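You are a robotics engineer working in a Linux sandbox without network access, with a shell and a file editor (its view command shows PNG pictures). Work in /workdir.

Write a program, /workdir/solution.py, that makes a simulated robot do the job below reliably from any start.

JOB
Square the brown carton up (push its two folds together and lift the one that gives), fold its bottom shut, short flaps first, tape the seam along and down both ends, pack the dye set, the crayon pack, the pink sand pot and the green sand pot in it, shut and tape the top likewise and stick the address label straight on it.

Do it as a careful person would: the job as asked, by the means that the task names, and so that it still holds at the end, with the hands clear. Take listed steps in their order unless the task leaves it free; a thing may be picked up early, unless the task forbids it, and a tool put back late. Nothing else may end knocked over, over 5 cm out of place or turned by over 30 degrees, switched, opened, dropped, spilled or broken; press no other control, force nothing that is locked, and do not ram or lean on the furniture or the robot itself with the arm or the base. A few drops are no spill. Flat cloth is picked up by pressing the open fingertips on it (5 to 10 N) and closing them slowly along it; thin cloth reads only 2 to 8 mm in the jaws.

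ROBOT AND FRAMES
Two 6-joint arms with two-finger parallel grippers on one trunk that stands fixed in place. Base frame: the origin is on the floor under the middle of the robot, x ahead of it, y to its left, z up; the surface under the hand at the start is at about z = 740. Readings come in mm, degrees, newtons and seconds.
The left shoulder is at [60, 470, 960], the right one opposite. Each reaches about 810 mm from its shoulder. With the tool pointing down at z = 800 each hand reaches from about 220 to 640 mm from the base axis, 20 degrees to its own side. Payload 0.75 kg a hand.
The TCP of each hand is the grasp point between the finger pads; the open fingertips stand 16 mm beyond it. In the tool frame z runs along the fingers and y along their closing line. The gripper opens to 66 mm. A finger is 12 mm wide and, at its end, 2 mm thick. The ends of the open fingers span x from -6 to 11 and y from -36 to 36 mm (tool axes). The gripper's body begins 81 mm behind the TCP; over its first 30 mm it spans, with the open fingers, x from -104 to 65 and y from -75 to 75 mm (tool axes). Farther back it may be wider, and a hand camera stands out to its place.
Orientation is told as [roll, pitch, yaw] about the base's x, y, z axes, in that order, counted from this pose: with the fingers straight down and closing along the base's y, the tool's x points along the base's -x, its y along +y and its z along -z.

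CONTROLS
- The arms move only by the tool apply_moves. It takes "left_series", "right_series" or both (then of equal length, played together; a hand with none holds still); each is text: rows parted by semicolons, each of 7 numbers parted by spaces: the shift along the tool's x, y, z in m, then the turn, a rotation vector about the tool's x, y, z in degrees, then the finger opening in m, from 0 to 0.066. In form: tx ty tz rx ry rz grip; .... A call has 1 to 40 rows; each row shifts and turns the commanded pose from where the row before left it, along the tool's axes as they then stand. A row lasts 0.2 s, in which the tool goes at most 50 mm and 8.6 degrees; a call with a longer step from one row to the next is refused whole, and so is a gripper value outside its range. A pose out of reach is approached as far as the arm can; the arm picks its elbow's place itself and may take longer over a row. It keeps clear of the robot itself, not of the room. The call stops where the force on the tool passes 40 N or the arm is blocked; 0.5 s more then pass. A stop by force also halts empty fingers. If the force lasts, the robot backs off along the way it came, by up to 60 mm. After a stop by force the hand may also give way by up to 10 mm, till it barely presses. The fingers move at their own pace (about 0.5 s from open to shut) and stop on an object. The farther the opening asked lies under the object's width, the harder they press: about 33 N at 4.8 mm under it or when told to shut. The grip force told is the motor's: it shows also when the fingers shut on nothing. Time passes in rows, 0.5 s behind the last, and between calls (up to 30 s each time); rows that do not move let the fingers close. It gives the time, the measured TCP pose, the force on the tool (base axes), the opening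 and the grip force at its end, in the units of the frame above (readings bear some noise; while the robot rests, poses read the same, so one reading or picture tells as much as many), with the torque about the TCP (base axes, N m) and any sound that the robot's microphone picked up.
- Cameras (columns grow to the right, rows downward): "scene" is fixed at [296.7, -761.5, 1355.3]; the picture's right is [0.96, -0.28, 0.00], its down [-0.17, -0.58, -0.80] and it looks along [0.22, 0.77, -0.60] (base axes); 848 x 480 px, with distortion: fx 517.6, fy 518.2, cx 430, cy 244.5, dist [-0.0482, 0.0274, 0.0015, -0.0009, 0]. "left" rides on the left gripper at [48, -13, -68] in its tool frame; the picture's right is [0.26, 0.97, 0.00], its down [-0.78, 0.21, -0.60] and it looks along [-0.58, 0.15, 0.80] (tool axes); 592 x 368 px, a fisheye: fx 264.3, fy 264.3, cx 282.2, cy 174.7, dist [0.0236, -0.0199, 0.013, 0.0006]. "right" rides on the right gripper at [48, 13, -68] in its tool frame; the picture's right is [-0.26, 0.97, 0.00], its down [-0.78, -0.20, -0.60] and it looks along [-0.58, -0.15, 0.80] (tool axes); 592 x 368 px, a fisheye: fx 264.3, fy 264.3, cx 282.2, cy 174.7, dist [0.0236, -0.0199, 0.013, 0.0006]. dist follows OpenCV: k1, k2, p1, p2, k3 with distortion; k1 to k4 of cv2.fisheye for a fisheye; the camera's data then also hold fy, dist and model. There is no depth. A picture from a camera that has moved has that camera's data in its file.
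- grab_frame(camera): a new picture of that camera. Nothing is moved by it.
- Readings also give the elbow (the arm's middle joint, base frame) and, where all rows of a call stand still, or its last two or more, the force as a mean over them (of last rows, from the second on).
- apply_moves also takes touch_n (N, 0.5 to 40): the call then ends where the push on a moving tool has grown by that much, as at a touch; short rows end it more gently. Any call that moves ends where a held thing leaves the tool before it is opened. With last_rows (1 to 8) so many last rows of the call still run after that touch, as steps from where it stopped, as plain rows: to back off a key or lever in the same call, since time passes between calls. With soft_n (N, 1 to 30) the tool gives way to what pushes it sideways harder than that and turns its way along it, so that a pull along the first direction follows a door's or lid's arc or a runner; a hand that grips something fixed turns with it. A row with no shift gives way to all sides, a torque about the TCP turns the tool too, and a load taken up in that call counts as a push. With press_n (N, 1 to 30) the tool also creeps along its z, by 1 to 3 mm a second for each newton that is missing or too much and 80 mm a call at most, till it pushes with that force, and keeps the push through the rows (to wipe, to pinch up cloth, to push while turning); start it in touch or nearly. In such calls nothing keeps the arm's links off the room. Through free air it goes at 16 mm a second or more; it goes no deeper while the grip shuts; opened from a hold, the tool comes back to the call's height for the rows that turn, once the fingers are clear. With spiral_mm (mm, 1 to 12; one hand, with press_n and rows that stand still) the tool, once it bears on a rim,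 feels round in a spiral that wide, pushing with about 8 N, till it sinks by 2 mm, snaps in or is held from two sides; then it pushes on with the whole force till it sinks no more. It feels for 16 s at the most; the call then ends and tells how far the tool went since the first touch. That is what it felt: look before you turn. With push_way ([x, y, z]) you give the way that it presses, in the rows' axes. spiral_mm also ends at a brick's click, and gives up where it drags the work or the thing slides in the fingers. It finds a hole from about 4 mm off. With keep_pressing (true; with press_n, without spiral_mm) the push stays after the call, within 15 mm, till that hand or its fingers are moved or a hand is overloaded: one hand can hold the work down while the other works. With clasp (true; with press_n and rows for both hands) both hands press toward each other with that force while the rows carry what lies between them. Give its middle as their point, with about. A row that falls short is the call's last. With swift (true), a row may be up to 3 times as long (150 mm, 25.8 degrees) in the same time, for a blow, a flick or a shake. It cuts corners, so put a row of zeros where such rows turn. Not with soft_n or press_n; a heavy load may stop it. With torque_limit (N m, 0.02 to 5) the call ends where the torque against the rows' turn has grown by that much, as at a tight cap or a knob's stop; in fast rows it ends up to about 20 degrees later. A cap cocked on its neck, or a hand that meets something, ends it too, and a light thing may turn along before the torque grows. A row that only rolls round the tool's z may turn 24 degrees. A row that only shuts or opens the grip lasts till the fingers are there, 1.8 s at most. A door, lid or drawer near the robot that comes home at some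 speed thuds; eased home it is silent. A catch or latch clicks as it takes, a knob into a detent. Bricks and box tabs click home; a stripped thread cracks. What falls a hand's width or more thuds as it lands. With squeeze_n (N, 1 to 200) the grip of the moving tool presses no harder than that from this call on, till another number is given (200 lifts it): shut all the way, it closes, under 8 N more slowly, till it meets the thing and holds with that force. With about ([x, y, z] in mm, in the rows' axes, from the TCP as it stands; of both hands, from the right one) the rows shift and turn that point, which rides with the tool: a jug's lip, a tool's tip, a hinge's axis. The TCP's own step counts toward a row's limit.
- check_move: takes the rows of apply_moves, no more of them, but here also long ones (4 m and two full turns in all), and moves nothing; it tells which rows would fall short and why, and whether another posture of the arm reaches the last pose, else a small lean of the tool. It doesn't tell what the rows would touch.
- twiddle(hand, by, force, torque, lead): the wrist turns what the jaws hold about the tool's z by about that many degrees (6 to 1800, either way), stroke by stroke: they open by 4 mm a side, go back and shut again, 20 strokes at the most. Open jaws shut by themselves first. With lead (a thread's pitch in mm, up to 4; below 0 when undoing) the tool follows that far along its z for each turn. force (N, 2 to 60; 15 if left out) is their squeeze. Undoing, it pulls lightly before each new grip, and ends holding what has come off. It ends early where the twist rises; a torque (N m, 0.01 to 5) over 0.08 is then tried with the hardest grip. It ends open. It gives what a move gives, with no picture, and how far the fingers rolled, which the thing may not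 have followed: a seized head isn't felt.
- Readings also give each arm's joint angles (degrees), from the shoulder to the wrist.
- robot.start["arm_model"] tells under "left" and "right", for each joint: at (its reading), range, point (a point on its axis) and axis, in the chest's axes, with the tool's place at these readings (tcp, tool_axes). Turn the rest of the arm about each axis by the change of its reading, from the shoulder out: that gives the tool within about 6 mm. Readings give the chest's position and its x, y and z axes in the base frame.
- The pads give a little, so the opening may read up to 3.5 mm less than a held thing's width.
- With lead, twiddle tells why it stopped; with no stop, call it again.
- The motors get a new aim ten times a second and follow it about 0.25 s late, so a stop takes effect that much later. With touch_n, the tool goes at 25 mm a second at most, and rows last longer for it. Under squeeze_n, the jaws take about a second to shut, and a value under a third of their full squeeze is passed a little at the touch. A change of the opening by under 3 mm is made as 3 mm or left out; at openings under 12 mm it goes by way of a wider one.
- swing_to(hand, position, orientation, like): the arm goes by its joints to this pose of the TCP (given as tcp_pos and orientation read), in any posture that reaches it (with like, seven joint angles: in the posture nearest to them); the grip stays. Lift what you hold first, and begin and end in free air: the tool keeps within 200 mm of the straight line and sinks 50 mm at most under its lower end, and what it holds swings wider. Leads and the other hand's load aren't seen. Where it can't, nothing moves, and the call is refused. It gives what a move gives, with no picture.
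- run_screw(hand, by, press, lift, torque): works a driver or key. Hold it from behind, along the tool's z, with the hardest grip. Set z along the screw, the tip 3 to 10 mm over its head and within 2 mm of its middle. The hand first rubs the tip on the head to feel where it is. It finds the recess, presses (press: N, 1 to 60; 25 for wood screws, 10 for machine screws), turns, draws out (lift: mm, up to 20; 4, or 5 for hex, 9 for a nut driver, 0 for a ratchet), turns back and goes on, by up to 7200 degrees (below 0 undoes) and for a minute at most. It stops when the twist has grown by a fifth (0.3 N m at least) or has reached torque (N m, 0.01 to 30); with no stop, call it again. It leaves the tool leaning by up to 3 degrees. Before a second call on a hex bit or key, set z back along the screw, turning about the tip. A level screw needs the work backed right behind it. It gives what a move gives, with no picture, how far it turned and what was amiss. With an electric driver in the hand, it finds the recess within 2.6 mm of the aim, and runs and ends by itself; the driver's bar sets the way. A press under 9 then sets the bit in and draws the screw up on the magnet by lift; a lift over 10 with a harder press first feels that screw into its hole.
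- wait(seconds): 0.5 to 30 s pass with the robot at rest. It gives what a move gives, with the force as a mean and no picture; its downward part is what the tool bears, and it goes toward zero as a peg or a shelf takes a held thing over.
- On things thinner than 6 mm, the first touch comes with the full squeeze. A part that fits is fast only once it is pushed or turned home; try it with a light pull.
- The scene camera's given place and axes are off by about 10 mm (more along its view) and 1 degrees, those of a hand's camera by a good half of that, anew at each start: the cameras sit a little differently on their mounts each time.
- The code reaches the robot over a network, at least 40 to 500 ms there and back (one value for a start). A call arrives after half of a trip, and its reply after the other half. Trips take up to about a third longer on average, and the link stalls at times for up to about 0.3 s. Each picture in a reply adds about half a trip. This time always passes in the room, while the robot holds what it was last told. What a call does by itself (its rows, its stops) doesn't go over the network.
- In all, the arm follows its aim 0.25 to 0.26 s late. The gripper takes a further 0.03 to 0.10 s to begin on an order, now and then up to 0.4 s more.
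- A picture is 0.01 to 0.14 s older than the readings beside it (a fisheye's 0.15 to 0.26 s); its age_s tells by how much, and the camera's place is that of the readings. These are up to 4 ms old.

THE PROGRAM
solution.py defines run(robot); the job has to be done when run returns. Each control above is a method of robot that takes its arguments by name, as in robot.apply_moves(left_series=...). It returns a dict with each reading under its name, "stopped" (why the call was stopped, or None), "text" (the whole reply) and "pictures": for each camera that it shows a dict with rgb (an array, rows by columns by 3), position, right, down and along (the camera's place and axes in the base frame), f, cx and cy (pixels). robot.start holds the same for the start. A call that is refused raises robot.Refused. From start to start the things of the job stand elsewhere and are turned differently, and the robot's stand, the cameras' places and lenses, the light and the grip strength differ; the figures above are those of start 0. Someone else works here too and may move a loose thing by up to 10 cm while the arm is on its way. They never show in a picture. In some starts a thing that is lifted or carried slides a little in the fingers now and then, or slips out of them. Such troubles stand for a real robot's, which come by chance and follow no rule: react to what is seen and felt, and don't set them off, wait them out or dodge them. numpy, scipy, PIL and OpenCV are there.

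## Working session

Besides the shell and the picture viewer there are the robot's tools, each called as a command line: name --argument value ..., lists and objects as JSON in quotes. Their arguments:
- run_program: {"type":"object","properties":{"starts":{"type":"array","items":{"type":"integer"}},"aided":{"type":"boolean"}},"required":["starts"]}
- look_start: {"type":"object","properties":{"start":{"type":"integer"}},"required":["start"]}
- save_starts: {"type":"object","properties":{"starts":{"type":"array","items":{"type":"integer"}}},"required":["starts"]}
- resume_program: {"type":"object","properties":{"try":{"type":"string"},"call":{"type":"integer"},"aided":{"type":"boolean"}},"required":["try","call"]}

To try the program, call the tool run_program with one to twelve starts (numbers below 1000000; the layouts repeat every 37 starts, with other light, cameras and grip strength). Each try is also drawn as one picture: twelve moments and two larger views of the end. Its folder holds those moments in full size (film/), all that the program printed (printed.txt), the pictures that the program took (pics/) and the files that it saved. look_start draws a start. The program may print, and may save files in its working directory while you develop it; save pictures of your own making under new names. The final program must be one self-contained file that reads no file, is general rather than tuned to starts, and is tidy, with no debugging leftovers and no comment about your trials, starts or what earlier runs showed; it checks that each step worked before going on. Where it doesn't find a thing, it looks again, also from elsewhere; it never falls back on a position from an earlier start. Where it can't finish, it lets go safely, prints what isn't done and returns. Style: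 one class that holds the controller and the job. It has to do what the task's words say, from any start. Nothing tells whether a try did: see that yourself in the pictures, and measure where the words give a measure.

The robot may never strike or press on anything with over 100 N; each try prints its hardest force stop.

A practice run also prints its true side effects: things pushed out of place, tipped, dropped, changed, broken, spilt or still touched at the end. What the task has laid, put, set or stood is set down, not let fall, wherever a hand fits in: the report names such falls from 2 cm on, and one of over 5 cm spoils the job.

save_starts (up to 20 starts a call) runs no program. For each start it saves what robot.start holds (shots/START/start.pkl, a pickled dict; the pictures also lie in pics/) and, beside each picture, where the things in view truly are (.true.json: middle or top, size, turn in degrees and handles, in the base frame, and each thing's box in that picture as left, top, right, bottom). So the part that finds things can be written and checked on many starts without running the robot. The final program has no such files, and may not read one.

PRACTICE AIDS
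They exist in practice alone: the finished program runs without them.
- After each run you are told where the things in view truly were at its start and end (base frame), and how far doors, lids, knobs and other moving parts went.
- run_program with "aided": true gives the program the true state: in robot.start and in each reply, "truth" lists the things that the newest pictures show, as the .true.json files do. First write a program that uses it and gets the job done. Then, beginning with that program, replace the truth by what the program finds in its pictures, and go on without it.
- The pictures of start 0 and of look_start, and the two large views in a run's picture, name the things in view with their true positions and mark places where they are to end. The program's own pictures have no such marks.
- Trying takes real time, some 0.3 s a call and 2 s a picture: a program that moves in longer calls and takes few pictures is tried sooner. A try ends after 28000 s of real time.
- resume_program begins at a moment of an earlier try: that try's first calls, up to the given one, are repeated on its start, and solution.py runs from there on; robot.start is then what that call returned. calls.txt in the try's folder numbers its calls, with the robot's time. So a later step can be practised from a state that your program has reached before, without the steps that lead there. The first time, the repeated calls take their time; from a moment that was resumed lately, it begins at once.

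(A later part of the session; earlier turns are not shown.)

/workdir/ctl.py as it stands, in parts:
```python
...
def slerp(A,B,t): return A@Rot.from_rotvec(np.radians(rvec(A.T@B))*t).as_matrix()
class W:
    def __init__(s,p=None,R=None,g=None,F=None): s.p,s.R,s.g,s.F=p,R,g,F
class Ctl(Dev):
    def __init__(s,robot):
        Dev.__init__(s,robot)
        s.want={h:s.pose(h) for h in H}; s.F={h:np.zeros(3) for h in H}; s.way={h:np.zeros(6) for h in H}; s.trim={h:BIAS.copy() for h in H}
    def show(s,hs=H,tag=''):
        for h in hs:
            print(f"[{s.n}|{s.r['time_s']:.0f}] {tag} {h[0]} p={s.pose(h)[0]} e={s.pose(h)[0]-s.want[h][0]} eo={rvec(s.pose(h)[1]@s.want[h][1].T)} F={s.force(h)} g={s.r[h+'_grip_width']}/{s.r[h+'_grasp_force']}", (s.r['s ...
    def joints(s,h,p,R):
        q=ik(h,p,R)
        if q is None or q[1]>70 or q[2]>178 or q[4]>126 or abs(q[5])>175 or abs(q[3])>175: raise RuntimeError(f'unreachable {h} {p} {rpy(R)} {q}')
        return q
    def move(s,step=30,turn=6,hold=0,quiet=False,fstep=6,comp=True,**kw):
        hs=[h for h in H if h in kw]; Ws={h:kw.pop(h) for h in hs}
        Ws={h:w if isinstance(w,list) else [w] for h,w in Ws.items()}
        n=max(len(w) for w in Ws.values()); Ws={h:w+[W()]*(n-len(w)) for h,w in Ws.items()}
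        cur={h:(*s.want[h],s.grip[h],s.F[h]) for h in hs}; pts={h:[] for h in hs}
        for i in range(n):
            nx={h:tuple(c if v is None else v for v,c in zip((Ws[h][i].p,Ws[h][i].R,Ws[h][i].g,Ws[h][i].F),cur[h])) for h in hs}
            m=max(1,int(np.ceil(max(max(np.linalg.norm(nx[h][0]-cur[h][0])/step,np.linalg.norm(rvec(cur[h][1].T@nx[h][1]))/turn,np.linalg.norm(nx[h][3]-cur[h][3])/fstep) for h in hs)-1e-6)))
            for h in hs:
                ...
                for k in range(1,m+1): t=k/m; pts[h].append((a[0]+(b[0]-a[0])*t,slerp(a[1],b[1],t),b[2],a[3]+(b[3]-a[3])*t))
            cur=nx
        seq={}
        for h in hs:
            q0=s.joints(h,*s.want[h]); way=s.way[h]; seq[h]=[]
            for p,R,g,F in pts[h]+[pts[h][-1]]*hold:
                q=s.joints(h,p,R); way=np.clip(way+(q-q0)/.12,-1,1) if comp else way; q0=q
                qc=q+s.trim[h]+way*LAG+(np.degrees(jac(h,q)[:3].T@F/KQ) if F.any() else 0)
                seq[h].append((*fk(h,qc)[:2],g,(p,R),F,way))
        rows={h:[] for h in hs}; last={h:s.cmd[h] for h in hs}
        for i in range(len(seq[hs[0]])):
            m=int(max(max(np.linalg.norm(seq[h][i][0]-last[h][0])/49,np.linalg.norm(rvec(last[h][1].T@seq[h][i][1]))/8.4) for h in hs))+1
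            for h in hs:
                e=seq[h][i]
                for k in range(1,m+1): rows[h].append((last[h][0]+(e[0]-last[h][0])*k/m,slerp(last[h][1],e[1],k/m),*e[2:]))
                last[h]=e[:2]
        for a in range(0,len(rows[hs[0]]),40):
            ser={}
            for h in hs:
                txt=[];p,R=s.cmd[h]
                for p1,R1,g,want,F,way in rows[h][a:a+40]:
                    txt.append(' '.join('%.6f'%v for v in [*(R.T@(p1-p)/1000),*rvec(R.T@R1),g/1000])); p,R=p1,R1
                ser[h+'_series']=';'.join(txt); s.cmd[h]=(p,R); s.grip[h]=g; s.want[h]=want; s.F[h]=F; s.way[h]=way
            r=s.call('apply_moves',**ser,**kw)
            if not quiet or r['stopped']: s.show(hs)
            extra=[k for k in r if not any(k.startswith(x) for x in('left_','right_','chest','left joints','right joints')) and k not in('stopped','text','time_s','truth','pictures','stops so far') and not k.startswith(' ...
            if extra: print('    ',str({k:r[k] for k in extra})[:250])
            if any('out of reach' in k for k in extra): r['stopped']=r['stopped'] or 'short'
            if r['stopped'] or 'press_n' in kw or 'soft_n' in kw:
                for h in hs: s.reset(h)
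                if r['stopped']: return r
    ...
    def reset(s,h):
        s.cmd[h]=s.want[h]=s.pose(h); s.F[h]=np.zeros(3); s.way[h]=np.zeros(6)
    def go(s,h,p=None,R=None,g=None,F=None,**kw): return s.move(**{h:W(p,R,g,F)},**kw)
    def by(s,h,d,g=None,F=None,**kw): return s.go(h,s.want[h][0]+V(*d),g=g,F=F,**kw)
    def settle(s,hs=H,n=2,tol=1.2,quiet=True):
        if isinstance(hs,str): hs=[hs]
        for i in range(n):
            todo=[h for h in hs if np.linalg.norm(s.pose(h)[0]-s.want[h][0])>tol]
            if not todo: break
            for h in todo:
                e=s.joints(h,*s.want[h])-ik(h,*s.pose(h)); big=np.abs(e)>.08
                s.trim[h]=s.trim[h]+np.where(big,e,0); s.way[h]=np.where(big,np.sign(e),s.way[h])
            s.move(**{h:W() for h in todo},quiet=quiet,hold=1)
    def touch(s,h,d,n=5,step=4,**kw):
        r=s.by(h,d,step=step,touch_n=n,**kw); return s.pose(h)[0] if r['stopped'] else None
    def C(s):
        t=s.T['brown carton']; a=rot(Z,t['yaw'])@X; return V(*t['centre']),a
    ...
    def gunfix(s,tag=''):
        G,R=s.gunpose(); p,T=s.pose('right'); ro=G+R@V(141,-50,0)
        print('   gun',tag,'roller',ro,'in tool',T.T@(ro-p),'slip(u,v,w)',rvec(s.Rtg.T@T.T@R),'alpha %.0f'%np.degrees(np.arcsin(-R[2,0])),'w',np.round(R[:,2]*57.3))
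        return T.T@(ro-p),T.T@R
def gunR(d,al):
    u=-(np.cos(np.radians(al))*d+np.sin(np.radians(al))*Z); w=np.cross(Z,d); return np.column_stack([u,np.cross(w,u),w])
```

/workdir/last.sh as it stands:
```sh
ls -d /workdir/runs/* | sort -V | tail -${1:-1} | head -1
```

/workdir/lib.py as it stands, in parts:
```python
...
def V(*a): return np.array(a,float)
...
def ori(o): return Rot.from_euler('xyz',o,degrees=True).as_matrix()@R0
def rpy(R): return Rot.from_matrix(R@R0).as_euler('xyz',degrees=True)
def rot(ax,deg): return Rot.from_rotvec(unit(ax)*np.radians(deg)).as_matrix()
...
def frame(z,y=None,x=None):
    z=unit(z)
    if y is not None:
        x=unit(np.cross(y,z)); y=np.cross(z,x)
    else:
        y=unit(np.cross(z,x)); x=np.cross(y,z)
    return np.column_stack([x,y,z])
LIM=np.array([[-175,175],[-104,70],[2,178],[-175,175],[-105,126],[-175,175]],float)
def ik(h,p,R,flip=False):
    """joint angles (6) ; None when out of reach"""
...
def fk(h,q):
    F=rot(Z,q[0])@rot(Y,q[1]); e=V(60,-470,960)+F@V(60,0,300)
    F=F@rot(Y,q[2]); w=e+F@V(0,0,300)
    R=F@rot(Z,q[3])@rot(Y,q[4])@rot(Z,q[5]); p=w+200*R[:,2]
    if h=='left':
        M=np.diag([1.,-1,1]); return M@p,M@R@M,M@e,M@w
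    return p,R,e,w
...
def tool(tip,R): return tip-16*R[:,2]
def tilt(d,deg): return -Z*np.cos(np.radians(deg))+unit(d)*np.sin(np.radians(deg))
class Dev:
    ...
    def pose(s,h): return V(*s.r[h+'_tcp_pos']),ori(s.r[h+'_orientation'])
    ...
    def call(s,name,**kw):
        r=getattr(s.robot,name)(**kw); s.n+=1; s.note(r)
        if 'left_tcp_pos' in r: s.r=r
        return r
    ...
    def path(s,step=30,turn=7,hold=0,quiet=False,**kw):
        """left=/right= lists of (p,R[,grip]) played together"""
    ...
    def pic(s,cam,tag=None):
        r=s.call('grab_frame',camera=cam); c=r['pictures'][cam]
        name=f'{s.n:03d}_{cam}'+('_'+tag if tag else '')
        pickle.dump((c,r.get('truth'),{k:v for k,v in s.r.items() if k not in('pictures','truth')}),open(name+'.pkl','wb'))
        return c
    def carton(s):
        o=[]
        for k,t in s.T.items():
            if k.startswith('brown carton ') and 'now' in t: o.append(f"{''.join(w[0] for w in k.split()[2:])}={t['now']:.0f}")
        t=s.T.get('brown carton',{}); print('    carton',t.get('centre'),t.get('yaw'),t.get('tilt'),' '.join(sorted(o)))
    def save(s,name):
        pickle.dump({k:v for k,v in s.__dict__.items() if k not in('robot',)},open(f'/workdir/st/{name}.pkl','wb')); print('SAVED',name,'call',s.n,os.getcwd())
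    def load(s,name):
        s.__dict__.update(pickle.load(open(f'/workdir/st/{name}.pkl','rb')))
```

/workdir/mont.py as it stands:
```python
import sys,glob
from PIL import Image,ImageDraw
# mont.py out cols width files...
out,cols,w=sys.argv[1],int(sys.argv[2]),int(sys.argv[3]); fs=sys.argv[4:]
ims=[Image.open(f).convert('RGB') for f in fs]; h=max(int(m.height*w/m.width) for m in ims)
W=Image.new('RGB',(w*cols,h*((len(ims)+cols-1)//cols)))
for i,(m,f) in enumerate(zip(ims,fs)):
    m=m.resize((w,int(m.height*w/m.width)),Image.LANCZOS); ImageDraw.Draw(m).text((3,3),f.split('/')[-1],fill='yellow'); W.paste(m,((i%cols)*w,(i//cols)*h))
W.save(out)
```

View /workdir/v/a.png

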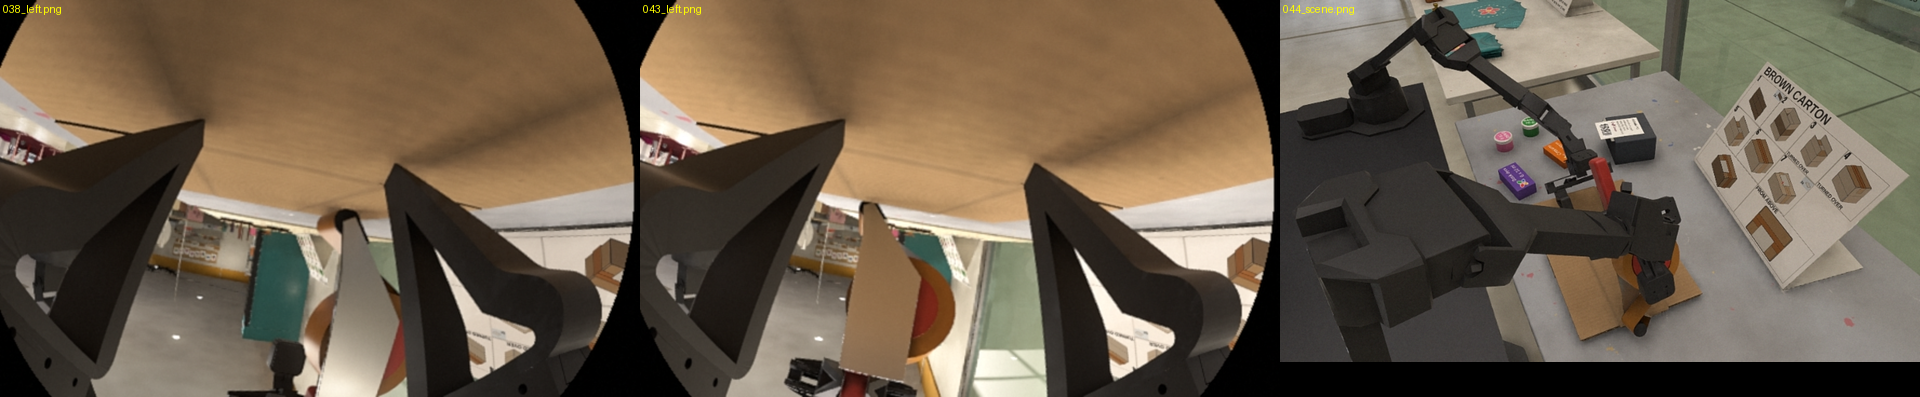

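```bash
cd /workdir
cat > solution.py <<'EOF'
import sys; sys.path.insert(0,'/workdir')
from ctl import *
def run(robot):
    s=Ctl(robot); s.load('gunair')
    ro,Rtg=s.gunfix()
    def at(P,al,d=-X,**k): R=gunR(d,al)@Rtg.T; return W(P-R@ro,R,**k)
    s.by('left',60*Z,F=0*Z,quiet=True)
    s.move(left=W(V(440,140,870),frame(tilt(-Y,88),x=Z)),right=at(V(500,-200,820),50),quiet=True)
    for al in (20,55,100):
        print('== alpha',al)
        s.move(right=at(V(480,-25,820),al),step=20,quiet=True); s.gunfix()
        s.move(right=at(V(480,-25,780),al),step=10,quiet=True); s.gunfix()
        z={20:725,55:742,100:765}[al]
        s.move(right=at(V(480,-25,z),al),step=6); s.gunfix()
        s.move(right=at(V(400,-25,z),al),step=8); s.gunfix(); s.carton()
        s.pic('left')
        s.move(right=at(V(400,-25,800),al),step=10,quiet=True); s.carton()
EOF
```

```text
(no output)
```

resume_program --try "017_start9" --call 14 --aided true

```text
start 9: the program crashed; ended at 34 s after 2 calls; force stops 0; side effects: party gun is still touched; picture: runs/019_start9/film.png
truly, at the start (base frame, mm): brown carton middle [437.0, -64.0, 742.0], turned -93.0 degrees; dye set middle [321.0, 134.0, 756.0], turned 102.0 degrees; brown carton inside top [395.0, -62.0, 818.0], turned -93.0 degrees; crayon pack middle [460.0, 193.0, 751.0], turned 107.0 degrees; sand pot middle [335.0, 304.0, 759.0], turned -78.0 degrees; sand pot middle [422.0, 339.0, 759.0], turned -13.0 degrees; address label middle [611.0, 151.0, 815.0], turned -103.0 degrees; brown carton left bottom flap middle [356.0, -25.0, 748.0], turned to 0.0 degrees (shut 90.0, open 0.0); brown carton front bottom flap middle [351.0, -60.0, 742.0], turned to 0.0 degrees (shut 90.0, open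 0.0); brown carton left wall middle [439.0, -29.0, 748.0], turned to 2.0 degrees (shut 90.0, open 0.0); brown carton back bottom flap middle [343.0, -209.0, 751.0], turned to 0.0 degrees (shut 90.0, open 0.0); brown carton left top flap middle [521.0, -33.0, 748.0], turned to 0.0 degrees (shut 90.0, open 0.0); brown carton back wall middle [429.0, -214.0, 751.0], turned to 178.0 degrees (shut 90.0, open 0.0); brown carton front top flap middle [523.0, -69.0, 742.0], turned to 0.0 degrees (shut 90.0, open 0.0); brown carton right bottom flap middle [345.0, -245.0, 744.0], turned to -0.0 degrees (shut 90.0, open 0.0); brown carton right wall middle [427.0, -249.0, 744.0], turned to 2.0 degrees (shut 90.0, open 0.0)
truly, at the end (base frame, mm): dye set middle [321.0, 134.0, 756.0], turned 102.0 degrees; brown carton inside top [394.0, -60.0, 818.0], turned -93.0 degrees; crayon pack middle [412.0, 218.0, 751.0], turned 124.0 degrees; sand pot middle [335.0, 304.0, 759.0], turned -78.0 degrees; address label middle [611.0, 151.0, 815.0], turned -103.0 degrees; red tape gun middle [441.0, -205.0, 954.0], turned -1.0 degrees; brown carton left wall middle [438.0, -27.0, 748.0], turned to 2.0 degrees (shut 90.0, open 0.0); brown carton left bottom flap middle [355.0, -23.0, 748.0], turned to 0.0 degrees (shut 90.0, open 0.0); brown carton left top flap middle [520.0, -31.0, 748.0], turned to 0.0 degrees (shut 90.0, open 0.0); label feeder middle [637.0, 145.0, 777.0], turned -103.0 degrees; brown carton back wall middle [428.0, -212.0, 751.0], turned to 178.0 degrees (shut 90.0, open 0.0); brown carton front bottom flap middle [350.0, -58.0, 742.0], turned to 0.0 degrees (shut 90.0, open 0.0); brown carton back bottom flap middle [342.0, -208.0, 751.0], turned to 0.0 degrees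 (shut 90.0, open 0.0); brown carton right wall middle [426.0, -247.0, 744.0], turned to 2.0 degrees (shut 90.0, open 0.0); brown carton right bottom flap middle [344.0, -243.0, 744.0], turned to -0.0 degrees (shut 90.0, open 0.0); brown carton back top flap middle [514.0, -216.0, 751.0], turned to 0.0 degrees (shut 90.0, open 0.0)
truly, parts that move: brown carton left bottom flap turns from 90 (shut) to 0 (open) degrees: 0 at the start, 0 to 0 on the way, 0 at the end; brown carton front bottom flap turns from 90 (shut) to 0 (open) degrees: 0 at the start, 0 to 0 on the way, 0 at the end; brown carton left wall turns from 90 (shut) to 0 (open) degrees: 2 at the start, 2 to 2 on the way, 2 at the end; brown carton back bottom flap turns from 90 (shut) to 0 (open) degrees: 0 at the start, 0 to 0 on the way, 0 at the end; brown carton left top flap turns from 90 (shut) to 0 (open) degrees: 0 at the start, 0 to 0 on the way, 0 at the end; brown carton back wall turns from 90 (shut) to 0 (open) degrees: 178 at the start, 178 to 178 on the way, 178 at the end; brown carton front top flap turns from 90 (shut) to 0 (open) degrees: 0 at the start, 0 to 0 on the way, 0 at the end; brown carton right bottom flap turns from 90 (shut) to 0 (open) degrees: -0 at the start, -0 to -0 on the way, -0 at the end
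Traceback (most recent call last):
  File "solution.py", line 11, in run
    s.move(right=at(V(480,-25,820),al),step=20,quiet=True); s.gunfix()
    ~~~~~~^^^^^^^^^^^^^^^^^^^^^^^^^^^^^^^^^^^^^^^^^^^^^^^^
  File "/workdir/ctl.py", line 33, in move
    q=s.joints(h,p,R); way=np.clip(way+(q-q0)/.12,-1,1) if comp else way; q0=q
  File "/workdir/ctl.py", line 15, in joints
    if q is None or q[1]>70 or q[2]>178 or q[4]>126 or abs(q[5])>175 or abs(q[3])>175: raise RuntimeError(f'unreachable {h} {p} {rpy(R)} {q}')
                                                                                       ^^^^^^^^^^^^^^^^^^^^^^^^^^^^^^^^^^^^^^^^^^^^^^^^^^^^^^^
RuntimeError: unreachable right [330.  -50.6 937.1] [ 78.3  21.5 -36.2] [ 56.6  16.8 131.4 178.   47.4 -67.1]
```

```bash
cd /workdir; bash lg | cut -c1-250 | sed 's/bbf.*lw/lw/'; d=$(bash last.sh); python3 mont.py v/a.png 3 640 $(ls $d/pics/*png | tail -n 3)
```

```text
   gun  roller [ 500.4 -221.   775.8] in tool [-164.8  -45.1   98.6] slip(u,v,w) [-2.8 -0.6 -1.3] alpha 54 w [ -0. -57.  -0.]
== alpha 20
```

View /workdir/v/a.png

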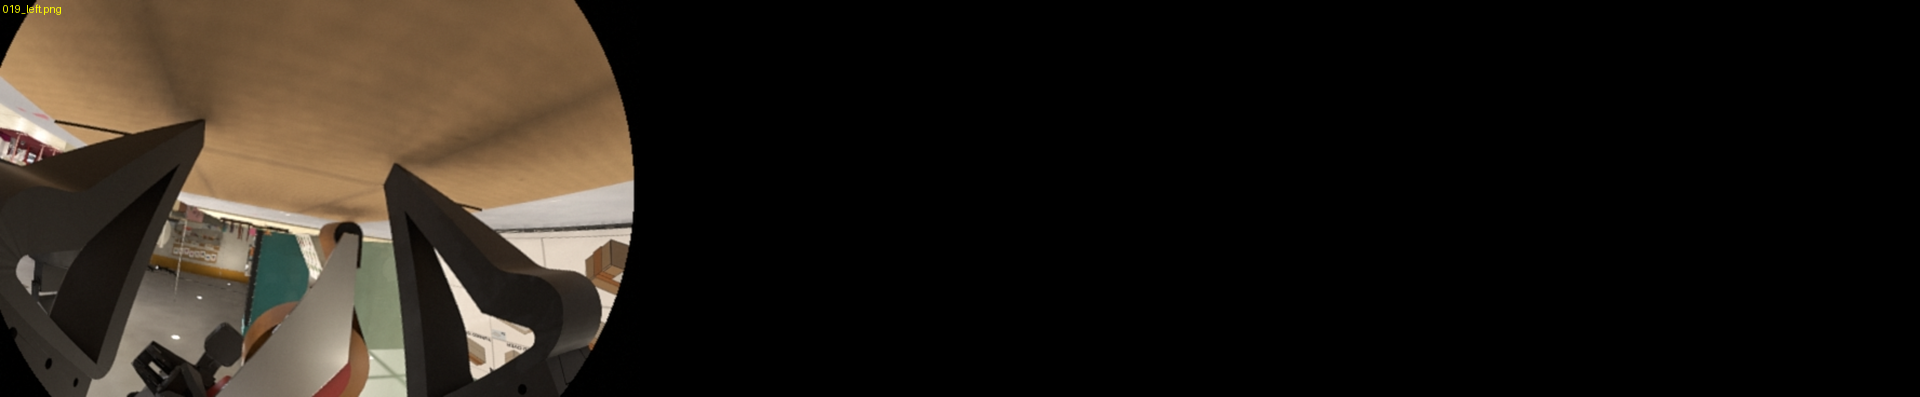

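```bash
cd /workdir; python3 - <<'EOF'
t=open('ctl.py').read()
a=t.index('    def joints(s'); b=t.index('    def move(s')
t=t[:a]+'''    def joints(s,h,p,R,near=None):
        near=s.qw[h] if near is None else near
        q=iknear(h,p,R,near)
        if q is None or (q<LIM[:,0]).any() or (q>LIM[:,1]).any(): raise RuntimeError(f'unreachable {h} {p} {rpy(R)} {q}')
        return q
    def swing(s,h,p,R,flip=False):
        q=ik(h,p,R,flip); print('swing',s.q(h),'->',q)
        r=s.call('swing_to',hand=h,position=[float(x) for x in p],orientation=[float(x) for x in rpy(R)],like=[float(x) for x in np.insert(q,2,0)])
        s.reset(h); s.want[h]=s.cmd[h]=(p,R); s.show([h]); print(s.q(h))
'''+t[b:]
t=t.replace("class W:","""def iknear(h,p,R,near):
    q=ik(h,p,R)
    if q is None: return None
    c=[q,q*V(1,1,1,1,-1,1)+V(0,0,0,180,0,180)]; c=[near+(x-near+180)%360-180 for x in c]
    return min(c,key=lambda x:np.abs(x-near)[3:].sum())
class W:""")
t=t.replace("s.want={h:s.pose(h) for h in H};","s.want={h:s.pose(h) for h in H}; s.qw={h:s.q(h) for h in H};")
t=t.replace("q=s.joints(h,p,R); way=","q=s.joints(h,p,R,q0); way=")
t=t.replace("seq[h].append((*fk(h,qc)[:2],g,(p,R),F,way))","seq[h].append((*fk(h,qc)[:2],g,(p,R),F,way,q))")
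t=t.replace("for p1,R1,g,want,F,way in","for p1,R1,g,want,F,way,q in").replace("s.F[h]=F; s.way[h]=way","s.F[h]=F; s.way[h]=way; s.qw[h]=q")
t=t.replace("s.cmd[h]=s.want[h]=s.pose(h);","s.cmd[h]=s.want[h]=s.pose(h); s.qw[h]=s.q(h);")
t=t.replace("-ik(h,*s.pose(h));","-iknear(h,*s.pose(h),s.qw[h]);")
t=t.replace("    def C(s):","    def load(s,name):\n        qw=s.qw; Dev.load(s,name)\n        if s.qw is qw: s.qw={h:s.q(h) for h in H}\n    def C(s):")
open('ctl.py','w').write(t)
t=open('solution.py').read()
t=t.replace("s.by('left',60*Z,F=0*Z,quiet=True)","s.by('left',160*Z,F=0*Z,quiet=True)")
t=t.replace("s.move(left=W(V(440,140,870),frame(tilt(-Y,88),x=Z)),right=at(V(500,-200,820),50),quiet=True)","s.move(left=W(V(440,140,940),frame(tilt(-Y,80),x=Z)),right=at(V(500,-200,870),50),quiet=True); s.by('left',-60*Z)\n    w=at(V(480,-100,870),30); s.swing('right',w.p,w.R,True)")
open('solution.py','w').write(t)
EOF
```

```text
(no output)
```

resume_program --try "017_start9" --call 14 --aided true

```text
start 9: the program crashed; ended at 37 s after 4 calls; force stops 0; side effects: party gun is still touched; picture: runs/020_start9/film.png
truly, at the start (base frame, mm): brown carton middle [437.0, -64.0, 742.0], turned -93.0 degrees; dye set middle [321.0, 134.0, 756.0], turned 102.0 degrees; brown carton inside top [395.0, -62.0, 818.0], turned -93.0 degrees; crayon pack middle [460.0, 193.0, 751.0], turned 107.0 degrees; sand pot middle [335.0, 304.0, 759.0], turned -78.0 degrees; sand pot middle [422.0, 339.0, 759.0], turned -13.0 degrees; address label middle [611.0, 151.0, 815.0], turned -103.0 degrees; brown carton left bottom flap middle [356.0, -25.0, 748.0], turned to 0.0 degrees (shut 90.0, open 0.0); brown carton front bottom flap middle [351.0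, -60.0, 742.0], turned to 0.0 degrees (shut 90.0, open 0.0); brown carton left wall middle [439.0, -29.0, 748.0], turned to 2.0 degrees (shut 90.0, open 0.0); brown carton back bottom flap middle [343.0, -209.0, 751.0], turned to 0.0 degrees (shut 90.0, open 0.0); brown carton left top flap middle [521.0, -33.0, 748.0], turned to 0.0 degrees (shut 90.0, open 0.0); brown carton back wall middle [429.0, -214.0, 751.0], turned to 178.0 degrees (shut 90.0, open 0.0); brown carton front top flap middle [523.0, -69.0, 742.0], turned to 0.0 degrees (shut 90.0, open 0.0); brown carton right bottom flap middle [345.0, -245.0, 744.0], turned to -0.0 degrees (shut 90.0, open 0.0); brown carton right wall middle [427.0, -249.0, 744.0], turned to 2.0 degrees (shut 90.0, open 0.0)
truly, at the end (base frame, mm): dye set middle [321.0, 134.0, 756.0], turned 102.0 degrees; brown carton inside top [393.0, -60.0, 818.0], turned -93.0 degrees; crayon pack middle [460.0, 193.0, 751.0], turned 107.0 degrees; sand pot middle [335.0, 304.0, 759.0], turned -78.0 degrees; sand pot middle [422.0, 339.0, 759.0], turned -13.0 degrees; address label middle [611.0, 151.0, 815.0], turned -103.0 degrees; red tape gun middle [446.0, -207.0, 1004.0], turned -2.0 degrees; brown carton left wall middle [437.0, -27.0, 748.0], turned to 2.0 degrees (shut 90.0, open 0.0); brown carton left bottom flap middle [355.0, -23.0, 748.0], turned to 0.0 degrees (shut 90.0, open 0.0); brown carton left top flap middle [520.0, -31.0, 748.0], turned to 0.0 degrees (shut 90.0, open 0.0); label feeder middle [637.0, 145.0, 777.0], turned -103.0 degrees; brown carton front bottom flap middle [349.0, -57.0, 742.0], turned to 0.0 degrees (shut 90.0, open 0.0); brown carton back wall middle [428.0, -211.0, 751.0], turned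 to 178.0 degrees (shut 90.0, open 0.0); brown carton back bottom flap middle [342.0, -207.0, 751.0], turned to 0.0 degrees (shut 90.0, open 0.0); brown carton right wall middle [426.0, -247.0, 744.0], turned to 2.0 degrees (shut 90.0, open 0.0); brown carton right bottom flap middle [344.0, -242.0, 744.0], turned to -0.0 degrees (shut 90.0, open 0.0)
truly, parts that move: brown carton left bottom flap turns from 90 (shut) to 0 (open) degrees: 0 at the start, 0 to 0 on the way, 0 at the end; brown carton front bottom flap turns from 90 (shut) to 0 (open) degrees: 0 at the start, 0 to 0 on the way, 0 at the end; brown carton left wall turns from 90 (shut) to 0 (open) degrees: 2 at the start, 2 to 2 on the way, 2 at the end; brown carton back bottom flap turns from 90 (shut) to 0 (open) degrees: 0 at the start, 0 to 0 on the way, 0 at the end; brown carton left top flap turns from 90 (shut) to 0 (open) degrees: 0 at the start, 0 to 0 on the way, 0 at the end; brown carton back wall turns from 90 (shut) to 0 (open) degrees: 178 at the start, 178 to 178 on the way, 178 at the end; brown carton front top flap turns from 90 (shut) to 0 (open) degrees: 0 at the start, 0 to 0 on the way, 0 at the end; brown carton right bottom flap turns from 90 (shut) to 0 (open) degrees: -0 at the start, -0 to -0 on the way, -0 at the end
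Traceback (most recent call last):
  File "solution.py", line 9, in run
    w=at(V(480,-100,870),30); s.swing('right',w.p,w.R,True)
                              ~~~~~~~^^^^^^^^^^^^^^^^^^^^^^
  File "/workdir/ctl.py", line 25, in swing
    r=s.call('swing_to',hand=h,position=[float(x) for x in p],orientation=[float(x) for x in rpy(R)],like=[float(x) for x in np.insert(q,2,0)])
  File "/workdir/lib.py", line 86, in call
    r=getattr(s.robot,name)(**kw); s.n+=1; s.note(r)
Refused: it found no way there; nothing moved
```

```bash
cd /workdir; bash lg | cut -c1-250 | sed 's/bbf.*lw/lw/'; d=$(bash last.sh); python3 mont.py v/a.png 3 640 $(ls $d/pics/*png | tail -n 3)
```

```text
   gun  roller [ 500.4 -221.   775.8] in tool [-164.8  -45.1   98.6] slip(u,v,w) [-2.8 -0.6 -1.3] alpha 54 w [ -0. -57.  -0.]
[17|36]  l p=[440.8 141.7 887.7] e=[0.8 1.7 7.7] eo=[-0.2 -1.  -0.6] F=[-4.4  0.9  2.3] g=65.9/0.1  
swing [ 21.6  -6.3 125.   85.5  38.9  31.2] -> [ 50.4  -0.  135.1 -15.5 -32.7 127. ]
```

```bash
cd /workdir; cat > dry.py <<'EOF'
"""kinematic dry run of solution.py: python3 dry.py [start|state]"""
import sys,pickle,json,runpy,os,copy
sys.path.insert(0,'/workdir')
from ctl import *
class Mock:
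    class Refused(Exception): pass
    def __init__(s,arg):
        s.shot=pickle.load(open('/workdir/shots/9/start.pkl','rb'))
        if arg.isdigit():
            s.shot=pickle.load(open(f'/workdir/shots/{arg}/start.pkl','rb')); s.start=dict(s.shot); T={}
            for c in ('scene','left','right'):
                for t in json.load(open(f'/workdir/shots/{arg}/pics/000_{c}.true.json'))['things']: T[t['name']]=t
            s.start['truth']=list(T.values())
        else:
            d=pickle.load(open(f'/workdir/st/{arg}.pkl','rb')); s.start=d['r']; s.start['truth']=list(d['T'].values())
        s.r=dict(s.start); s.r['stopped']=None
        s.P={h:(V(*s.r[h+'_tcp_pos']),ori(s.r[h+'_orientation'])) for h in H}
        if not arg.isdigit(): s.P=dict(d['cmd'])
        s.Q={h:np.delete(V(*s.r[h+'_joint angles']),2) for h in H}
    def apply_moves(s,**kw):
        s.r=dict(s.r); n=0
        for h in H:
            if h+'_series' in kw:
                p,R=s.P[h]; rows=kw[h+'_series'].split(';'); n=len(rows)
                for row in rows:
                    v=V(*map(float,row.split())); p=p+R@v[:3]*1000; R=R@Rot.from_rotvec(np.radians(v[3:6])).as_matrix(); s.Q[h]=iknear(h,p,R,s.Q[h])
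                s.P[h]=(p,R); s.r[h+'_tcp_pos']=list(p); s.r[h+'_orientation']=list(rpy(R)); s.r[h+'_joint angles']=list(np.insert(s.Q[h],2,0))
        s.r['time_s']+=n*.2+.8
        return s.r
    def wait(s,seconds): s.r['time_s']+=seconds; return s.r
    def grab_frame(s,camera): return {'pictures':{camera:s.shot['pictures'][camera]}}
os.makedirs('/tmp/dry',exist_ok=True); os.chdir('/tmp/dry')
Dev.save=lambda s,n:None
m=Mock(sys.argv[1] if len(sys.argv)>1 else '9')
runpy.run_path('/workdir/solution.py')['run'](m)
print('dry ok, time',m.r['time_s'],file=sys.stderr)
EOF
python3 - <<'EOF'
t=open('/workdir/solution.py').read()
t=t.replace("\n    w=at(V(480,-100,870),30); s.swing('right',w.p,w.R,True)","").replace("(20,55,100)","(35,65,100)").replace("{20:725,55:742,100:765}","{35:728,65:752,100:765}")
open('/workdir/solution.py','w').write(t)
EOF
python3 dry.py gunair 2>&1 | tail -3
```

```text
    if q is None or (q<LIM[:,0]).any() or (q>LIM[:,1]).any(): raise RuntimeError(f'unreachable {h} {p} {rpy(R)} {q}')
                                                              ^^^^^^^^^^^^^^^^^^^^^^^^^^^^^^^^^^^^^^^^^^^^^^^^^^^^^^^
RuntimeError: unreachable right [345.6 -18.8 872.2] [ 71.9  29.  -38.9] [ 56.3  29.6 122.3 175.   46.2 -57.3]
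```

```bash
cd /workdir; sed -i 's/(35,65,100)/(48,70,100)/; s/{35:728,65:752,100:765}/{48:735,70:754,100:765}/' solution.py; python3 dry.py gunair 2>&1 | tail -1
```

```text
dry ok, time 68.19999999999999
```

resume_program --try "017_start9" --call 14 --aided true

```text
start 9: the program ran to its end; ended at 70 s after 21 calls; force stops 0; side effects: party gun is still touched; picture: runs/021_start9/film.png
truly, at the start (base frame, mm): brown carton middle [437.0, -64.0, 742.0], turned -93.0 degrees; dye set middle [321.0, 134.0, 756.0], turned 102.0 degrees; brown carton inside top [395.0, -62.0, 818.0], turned -93.0 degrees; crayon pack middle [460.0, 193.0, 751.0], turned 107.0 degrees; sand pot middle [335.0, 304.0, 759.0], turned -78.0 degrees; sand pot middle [422.0, 339.0, 759.0], turned -13.0 degrees; address label middle [611.0, 151.0, 815.0], turned -103.0 degrees; brown carton left bottom flap middle [356.0, -25.0, 748.0], turned to 0.0 degrees (shut 90.0, open 0.0); brown carton front bottom flap middle [351.0, -60.0, 742.0], turned to 0.0 degrees (shut 90.0, open 0.0); brown carton left wall middle [439.0, -29.0, 748.0], turned to 2.0 degrees (shut 90.0, open 0.0); brown carton back bottom flap middle [343.0, -209.0, 751.0], turned to 0.0 degrees (shut 90.0, open 0.0); brown carton left top flap middle [521.0, -33.0, 748.0], turned to 0.0 degrees (shut 90.0, open 0.0); brown carton back wall middle [429.0, -214.0, 751.0], turned to 178.0 degrees (shut 90.0, open 0.0); brown carton front top flap middle [523.0, -69.0, 742.0], turned to 0.0 degrees (shut 90.0, open 0.0); brown carton right bottom flap middle [345.0, -245.0, 744.0], turned to -0.0 degrees (shut 90.0, open 0.0); brown carton right wall middle [427.0, -249.0, 744.0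], turned to 2.0 degrees (shut 90.0, open 0.0)
truly, at the end (base frame, mm): brown carton middle [436.0, -62.0, 742.0], turned -93.0 degrees; dye set middle [321.0, 134.0, 756.0], turned 102.0 degrees; brown carton inside top [393.0, -60.0, 818.0], turned -93.0 degrees; crayon pack middle [460.0, 193.0, 751.0], turned 107.0 degrees; sand pot middle [335.0, 304.0, 759.0], turned -78.0 degrees; sand pot middle [422.0, 339.0, 759.0], turned -13.0 degrees; address label middle [611.0, 151.0, 815.0], turned -103.0 degrees; red tape gun middle [478.0, -39.0, 910.0], turned -167.0 degrees; brown carton left wall middle [437.0, -27.0, 748.0], turned to 2.0 degrees (shut 90.0, open 0.0); brown carton left bottom flap middle [355.0, -23.0, 748.0], turned to 0.0 degrees (shut 90.0, open 0.0); brown carton left top flap middle [520.0, -31.0, 748.0], turned to 0.3 degrees (shut 90.0, open 0.0); brown carton front top flap middle [522.0, -66.0, 742.0], turned to 0.0 degrees (shut 90.0, open 0.0); label feeder middle [637.0, 145.0, 777.0], turned -103.0 degrees; brown carton front bottom flap middle [349.0, -57.0, 742.0], turned to 0.0 degrees (shut 90.0, open 0.0); brown carton back wall middle [428.0, -212.0, 751.0], turned to 178.0 degrees (shut 90.0, open 0.0); brown carton back top flap middle [514.0, -216.0, 751.0], turned to 0.0 degrees (shut 90.0, open 0.0)
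truly, parts that move: brown carton left bottom flap turns from 90 (shut) to 0 (open) degrees: 0 at the start, 0 to 0 on the way, 0 at the end; brown carton front bottom flap turns from 90 (shut) to 0 (open) degrees: 0 at the start, 0 to 0 on the way, 0 at the end; brown carton left wall turns from 90 (shut) to 0 (open) degrees: 2 at the start, 2 to 2 on the way, 2 at the end; brown carton back bottom flap turns from 90 (shut) to 0 (open) degrees: 0 at the start, 0 to 0 on the way, 0 at the end; brown carton left top flap turns from 90 (shut) to 0 (open) degrees: 0 at the start, 0 to 0.4 on the way, 0.3 at the end; brown carton back wall turns from 90 (shut) to 0 (open) degrees: 178 at the start, 178 to 178 on the way, 178 at the end; brown carton front top flap turns from 90 (shut) to 0 (open) degrees: 0 at the start, 0 to 0 on the way, 0 at the end; brown carton right bottom flap turns from 90 (shut) to 0 (open) degrees: -0 at the start, -0 to -0 on the way, -0 at the end
```

```bash
cd /workdir; bash lg | cut -c1-250 | sed 's/bbf.*lw/lw/'; d=$(bash last.sh); python3 mont.py v/a.png 3 640 $(ls $d/pics/*png | tail -n 3)
```

```text
   gun  roller [ 500.4 -221.   775.8] in tool [-164.8  -45.1   98.6] slip(u,v,w) [-2.8 -0.6 -1.3] alpha 54 w [ -0. -57.  -0.]
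[17|36]  l p=[440.6 141.9 887.2] e=[0.6 1.9 7.2] eo=[-0.1 -0.9 -0.6] F=[-4.4  1.   2.3] g=65.9/0.1  
== alpha 48
   gun  roller [472.9 -26.9 821.5] in tool [-162.6  -40.7   98.8] slip(u,v,w) [-1.3 -0.6 -0.4] alpha 49 w [ -2. -57.  -1.]
   gun  roller [470.8 -23.1 782. ] in tool [-161.4  -44.2   99.1] slip(u,v,w) [-1.9 -0.4 -1. ] alpha 50 w [ -1. -57.  -1.]
[20|43]  r p=[376.2 -13.8 919.7] e=[-5.2  5.  13.9] eo=[ 0.4 -1.5  2.2] F=[0.  1.2 5.5] g=21.9/23.3  
   gun  roller [485.4 -21.3 762.5] in tool [-164.9  -32.9   91.7] slip(u,v,w) [-3.8 -2.9  2.3] alpha 43 w [  1. -57.   2.]
[21|46]  r p=[298.5 -14.2 916. ] e=[-2.9  4.6 10.2] eo=[ 0.4 -1.2  2. ] F=[ 3.8  4.3 -3. ] g=21.9/22.6  
   gun  roller [411.2 -18.8 762.5] in tool [-163.1  -27.    94.5] slip(u,v,w) [-3.3 -2.   4.3] alpha 41 w [  1. -57.   1.]
    carton [437.0, -64.0, 742.0] -93.0 0 lw=2 rbf=-0 rtf=-0 rw=2
    carton [436.0, -62.0, 742.0] -93.0 0 lw=2 rbf=-0 rtf=-0 rw=2
== alpha 70
   gun  roller [484.9 -47.7 819.6] in tool [-169.4  -38.9   92.3] slip(u,v,w) [-1.3 -3.3 -0.5] alpha 70 w [ -5. -57.   3.]
   gun  roller [486.3 -45.8 779.6] in tool [-170.6  -38.5   92.5] slip(u,v,w) [-1.2 -3.4 -0. ] alpha 70 w [ -4. -57.   3.]
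[26|54]  r p=[456.6 -24.8 957.2] e=[ 4. -6.  8.] eo=[-0.4 -0.1 -1.1] F=[-1.6 -0.3  4.2] g=21.6/22.5  
   gun  roller [487.7 -40.4 762.5] in tool [-169.5  -41.4   93.1] slip(u,v,w) [-1.  -3.  -0.8] alpha 69 w [ -4. -57.   2.]
[27|57]  r p=[375.6 -21.6 956.6] e=[ 3.  -2.8  7.4] eo=[-0.4 -0.6 -0.1] F=[ 5.3  4.2 -0.5] g=21.6/22.5  
   gun  roller [411.1 -36.4 762.6] in tool [-169.8  -38.9   93.6] slip(u,v,w) [-1.1 -2.9  0. ] alpha 68 w [ -2. -57.   2.]
    carton [436.0, -62.0, 742.0] -93.0 0 lw=2 rbf=-0 rtf=-0 rw=2
    carton [436.0, -62.0, 742.0] -93.0 0 lw=2 rbf=-0 rtf=-0 rw=2
== alpha 100
   gun  roller [494.2 -49.6 806.9] in tool [-172.5  -35.2   96.7] slip(u,v,w) [ 2.  -3.2 -0. ] alpha 79 w [ -8. -56.   6.]
   gun  roller [494.5 -48.4 772.2] in tool [-172.2  -35.9   96.9] slip(u,v,w) [ 2.1 -3.2 -0.1] alpha 79 w [ -7. -57.   6.]
[32|65]  r p=[563.4 -29.2 950.1] e=[  9.5 -10.4   2.3] eo=[-1.7  1.6 -3.7] F=[2.6 1.5 3.2] g=21.6/22.6  
   gun  roller [490.8 -44.6 762.7] in tool [-173.9  -36.2   95.3] slip(u,v,w) [ 1.3 -3.5 -0.2] alpha 78 w [ -7. -57.   5.]
[33|68]  r p=[479.  -25.9 942.9] e=[ 5.1 -7.1 -4.9] eo=[-1.9  1.9 -2.2] F=[ 8.7  5.7 -1.7] g=21.9/23.0  
   gun  roller [391.6 -45.1 764. ] in tool [-170.9  -51.4   90.1] slip(u,v,w) [-1.8 -3.7 -5. ] alpha 74 w [ -2. -57.   5.]
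    carton [436.0, -62.0, 742.0] -93.0 0 lw=2 rbf=-0 rtf=-0 rw=2
    carton [436.0, -62.0, 742.0] -93.0 0 lw=2 rbf=-0 rtf=-0 rw=2
```

View /workdir/v/a.png

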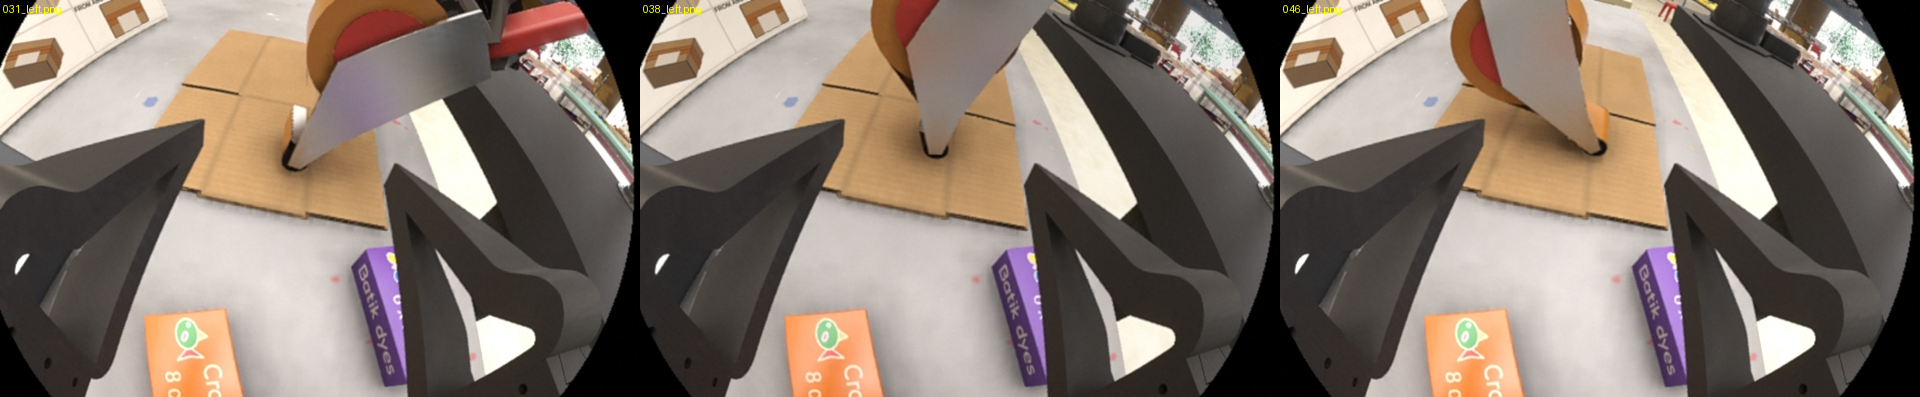

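```bash
cd /workdir
cat > steps.py <<'EOF'
from ctl import *
def square(s,bl=33,br=42,Fc=22,Fd=15,top=76):
    C,a=s.C(); C[2]=740
    L=C-110*a; Rr=C+260*a
    RL=frame(tilt(a,bl),x=-a); RR=frame(tilt(-a,br),x=a)
    s.move(left=W(tool(L-22*a+50*Z,RL),RL,66),right=W(tool(Rr+22*a+50*Z,RR),RR,66),quiet=True)
    s.move(left=W(tool(L-22*a+25*Z,RL)),right=W(tool(Rr+22*a+25*Z,RR)),step=10,quiet=True)
    for h in H: s.touch(h,-35*Z)
    s.move(left=W(s.want['left'][0]+15*a,F=-2*Z),right=W(s.want['right'][0]-20*a,F=-2*Z),step=4,quiet=True)
    s.move(left=[W(F=-Fd*Z),W(F=-Fd*Z+(Fc-8)*a)],right=[W(),W(F=-Fc*a)],fstep=4,quiet=True)
    p0=s.want['right'][0]
    def arc(t): t=np.radians(t); return p0+150*((np.cos(t)-1)*a+(np.sin(t)-.035)*Z)
    s.move(right=W(arc(12)),step=4,quiet=True);s.carton()
    s.move(right=[W(arc(20),F=-12*a),W(arc(30),F=-6*a)],left=W(F=-10*Z+4*a),step=8,quiet=True)
    s.move(right=[W(arc(t),F=-3*a-Z) for t in np.linspace(38,top,5)],step=10,quiet=True);s.carton()
    s.move(right=[W(arc(t),F=0*Z) for t in np.linspace(top-8,30,6)]+[W(arc(30)+30*a)],left=W(F=0*Z),step=12,quiet=True)
    s.move(left=W(s.want['left'][0]+170*Z-20*a),right=W(s.want['right'][0]+100*Z+20*a),quiet=True);s.carton()
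def ang(s,n): return s.T['brown carton '+n]['now']
EOF
cat > solution.py <<'EOF'
import sys; sys.path.insert(0,'/workdir')
from steps import *
def run(robot):
    s=Ctl(robot); square(s); s.pic('scene'); s.save('open')
    C,a=s.C(); C[2]=740; b=rot(Z,-90)@a; th=np.radians(max(ang(s,'left wall'),30)); zb=5+150*np.sin(th)
    P=C+(150*np.cos(th)-50)*a+116*b+zb*Z
    Rf=frame(rot(Z,30)@-b,x=np.cross(Z,rot(Z,30)@-b)*-1)
    Rp=lambda g: rot(-a,g)@Rf
    s.move(right=[W(P+60*b+120*Z+40*a,Rp(30)),W(P+55*b+25*a+20*Z,Rp(17))],quiet=True); s.pic('right')
    s.go('right',P+8*Z,step=12); s.go('right',P+15*Z,g=0); s.carton()
    End=V(455,P[1]+20,0); pts=[]
    for g in range(25,91,13):
        p=P+(End-P)*(g-17)/73; p[2]=740+240*np.sin(np.radians(g))+zb*np.cos(np.radians(g))+5; pts.append(W(p,Rp(g)))
    for k in (0,2,4): s.move(right=pts[k:k+2],step=15,turn=4); s.carton()
    s.pic('scene')
    s.by('right',-6*Z,step=4); s.carton(); s.save('held')
    s.go('right',g=50); s.by('right',60*Z); s.carton(); s.pic('scene'); s.save('standing')
    print([t for t in s.T.values() if 'carton' in t['name']])
EOF
python3 dry.py 9 2>&1 | tail -1
```

```text
RuntimeError: unreachable right [ 315.4 -244.2  929.7] [-44.  -27.1 108.9] [  39.3  -16.9  150.5  134.3    5.2 -191.1]
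```

```bash
cd /workdir; python3 - <<'EOF'
t=open('solution.py').read()
t=t.replace("Rf=frame(rot(Z,30)@-b,x=np.cross(Z,rot(Z,30)@-b)*-1)","Rf=frame(-b,x=-a)")
t=t.replace("W(P+60*b+120*Z+40*a,Rp(30)),W(P+55*b+25*a+20*Z,Rp(17))","W(P+50*b+140*Z+40*a,Rp(45)),W(P+45*b+30*Z,Rp(22))").replace("P+15*Z,g=0","P+22*Z,g=0")
open('solution.py','w').write(t)
EOF
python3 dry.py 9 2>&1 | tail -1
```

```text
RuntimeError: unreachable right [ 331.9 -257.   939.3] [ 52.2 -32.2 -32. ] [  40.5  -16.4  154.1  194.8   16.9 -140.2]
```

```bash
cd /workdir; python3 - <<'EOF'
t=open('solution.py').read()
t=t.replace("Rf=frame(-b,x=-a)","Rf=frame(-b,x=a)")
t=t.replace("s.move(right=[W(P+50*b+140*Z","s.move(right=[W(P+170*Z+60*a,Rp(80)),W(P+50*b+140*Z")
open('solution.py','w').write(t)
EOF
python3 dry.py 9 2>&1 | tail -1
```

```text
dry ok, time 47.6
```

run_program --starts '[9]' --aided true

```text
start 9: the program ran to its end; ended at 48 s after 24 calls; force stops 0; side effects: none; picture: runs/022_start9/film.png
truly, at the start (base frame, mm): brown carton middle [437.0, -64.0, 742.0], turned -93.0 degrees; dye set middle [321.0, 134.0, 756.0], turned 102.0 degrees; brown carton inside top [395.0, -62.0, 818.0], turned -93.0 degrees; crayon pack middle [460.0, 193.0, 751.0], turned 107.0 degrees; sand pot middle [335.0, 304.0, 759.0], turned -78.0 degrees; sand pot middle [422.0, 339.0, 759.0], turned -13.0 degrees; address label middle [611.0, 151.0, 815.0], turned -103.0 degrees; brown carton left bottom flap middle [356.0, -25.0, 748.0], turned to 0.0 degrees (shut 90.0, open 0.0); brown carton front bottom flap middle [351.0, -60.0, 742.0], turned to 0.0 degrees (shut 90.0, open 0.0); brown carton left wall middle [439.0, -29.0, 748.0], turned to 2.0 degrees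 (shut 90.0, open 0.0); brown carton back bottom flap middle [343.0, -209.0, 751.0], turned to 0.0 degrees (shut 90.0, open 0.0); brown carton left top flap middle [521.0, -33.0, 748.0], turned to 0.0 degrees (shut 90.0, open 0.0); brown carton back wall middle [429.0, -214.0, 751.0], turned to 178.0 degrees (shut 90.0, open 0.0); brown carton front top flap middle [523.0, -69.0, 742.0], turned to 0.0 degrees (shut 90.0, open 0.0); brown carton right bottom flap middle [345.0, -245.0, 744.0], turned to -0.0 degrees (shut 90.0, open 0.0); brown carton right wall middle [427.0, -249.0, 744.0], turned to 2.0 degrees (shut 90.0, open 0.0)
truly, at the end (base frame, mm): brown carton middle [442.0, -61.0, 742.0], turned -92.0 degrees; dye set middle [321.0, 134.0, 756.0], turned 102.0 degrees; brown carton inside top [400.0, -59.0, 818.0], turned -92.0 degrees; crayon pack middle [460.0, 193.0, 751.0], turned 107.0 degrees; sand pot middle [335.0, 304.0, 759.0], turned -78.0 degrees; sand pot middle [422.0, 339.0, 759.0], turned -13.0 degrees; address label middle [611.0, 151.0, 815.0], turned -103.0 degrees; brown carton left wall middle [443.0, -18.0, 776.0], turned to 24.3 degrees (shut 90.0, open 0.0); brown carton left bottom flap middle [361.0, -16.0, 776.0], turned to 0.0 degrees (shut 90.0, open 0.0); brown carton left top flap middle [526.0, -21.0, 776.0], turned to 0.0 degrees (shut 90.0, open 0.0); brown carton back wall middle [438.0, -197.0, 807.0], turned to 155.7 degrees (shut 90.0, open 0.0); brown carton back top flap middle [525.0, -200.0, 807.0], turned to 0.0 degrees (shut 90.0, open 0.0); brown carton front bottom flap middle [356.0, -58.0, 742.0], turned to 0.0 degrees (shut 90.0, open 0.0); brown carton front top flap middle [528.0, -63.0, 742.0], turned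 to 0.8 degrees (shut 90.0, open 0.0); label feeder middle [637.0, 145.0, 777.0], turned -103.0 degrees; brown carton back bottom flap middle [352.0, -195.0, 807.0], turned to 0.0 degrees (shut 90.0, open 0.0)
truly, parts that move: brown carton left bottom flap turns from 90 (shut) to 0 (open) degrees: 0 at the start, 0 to 0 on the way, 0 at the end; brown carton front bottom flap turns from 90 (shut) to 0 (open) degrees: 0 at the start, 0 to 0 on the way, 0 at the end; brown carton left wall turns from 90 (shut) to 0 (open) degrees: 2 at the start, 2 to 77 on the way, 24.3 at the end; brown carton back bottom flap turns from 90 (shut) to 0 (open) degrees: 0 at the start, 0 to 0 on the way, 0 at the end; brown carton left top flap turns from 90 (shut) to 0 (open) degrees: 0 at the start, 0 to 0 on the way, 0 at the end; brown carton back wall turns from 90 (shut) to 0 (open) degrees: 178 at the start, 103.1 to 178 on the way, 155.7 at the end; brown carton front top flap turns from 90 (shut) to 0 (open) degrees: 0 at the start, 0 to 0.8 on the way, 0.8 at the end; brown carton right bottom flap turns from 90 (shut) to 0 (open) degrees: -0 at the start, -0 to -0 on the way, -0 at the end
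```

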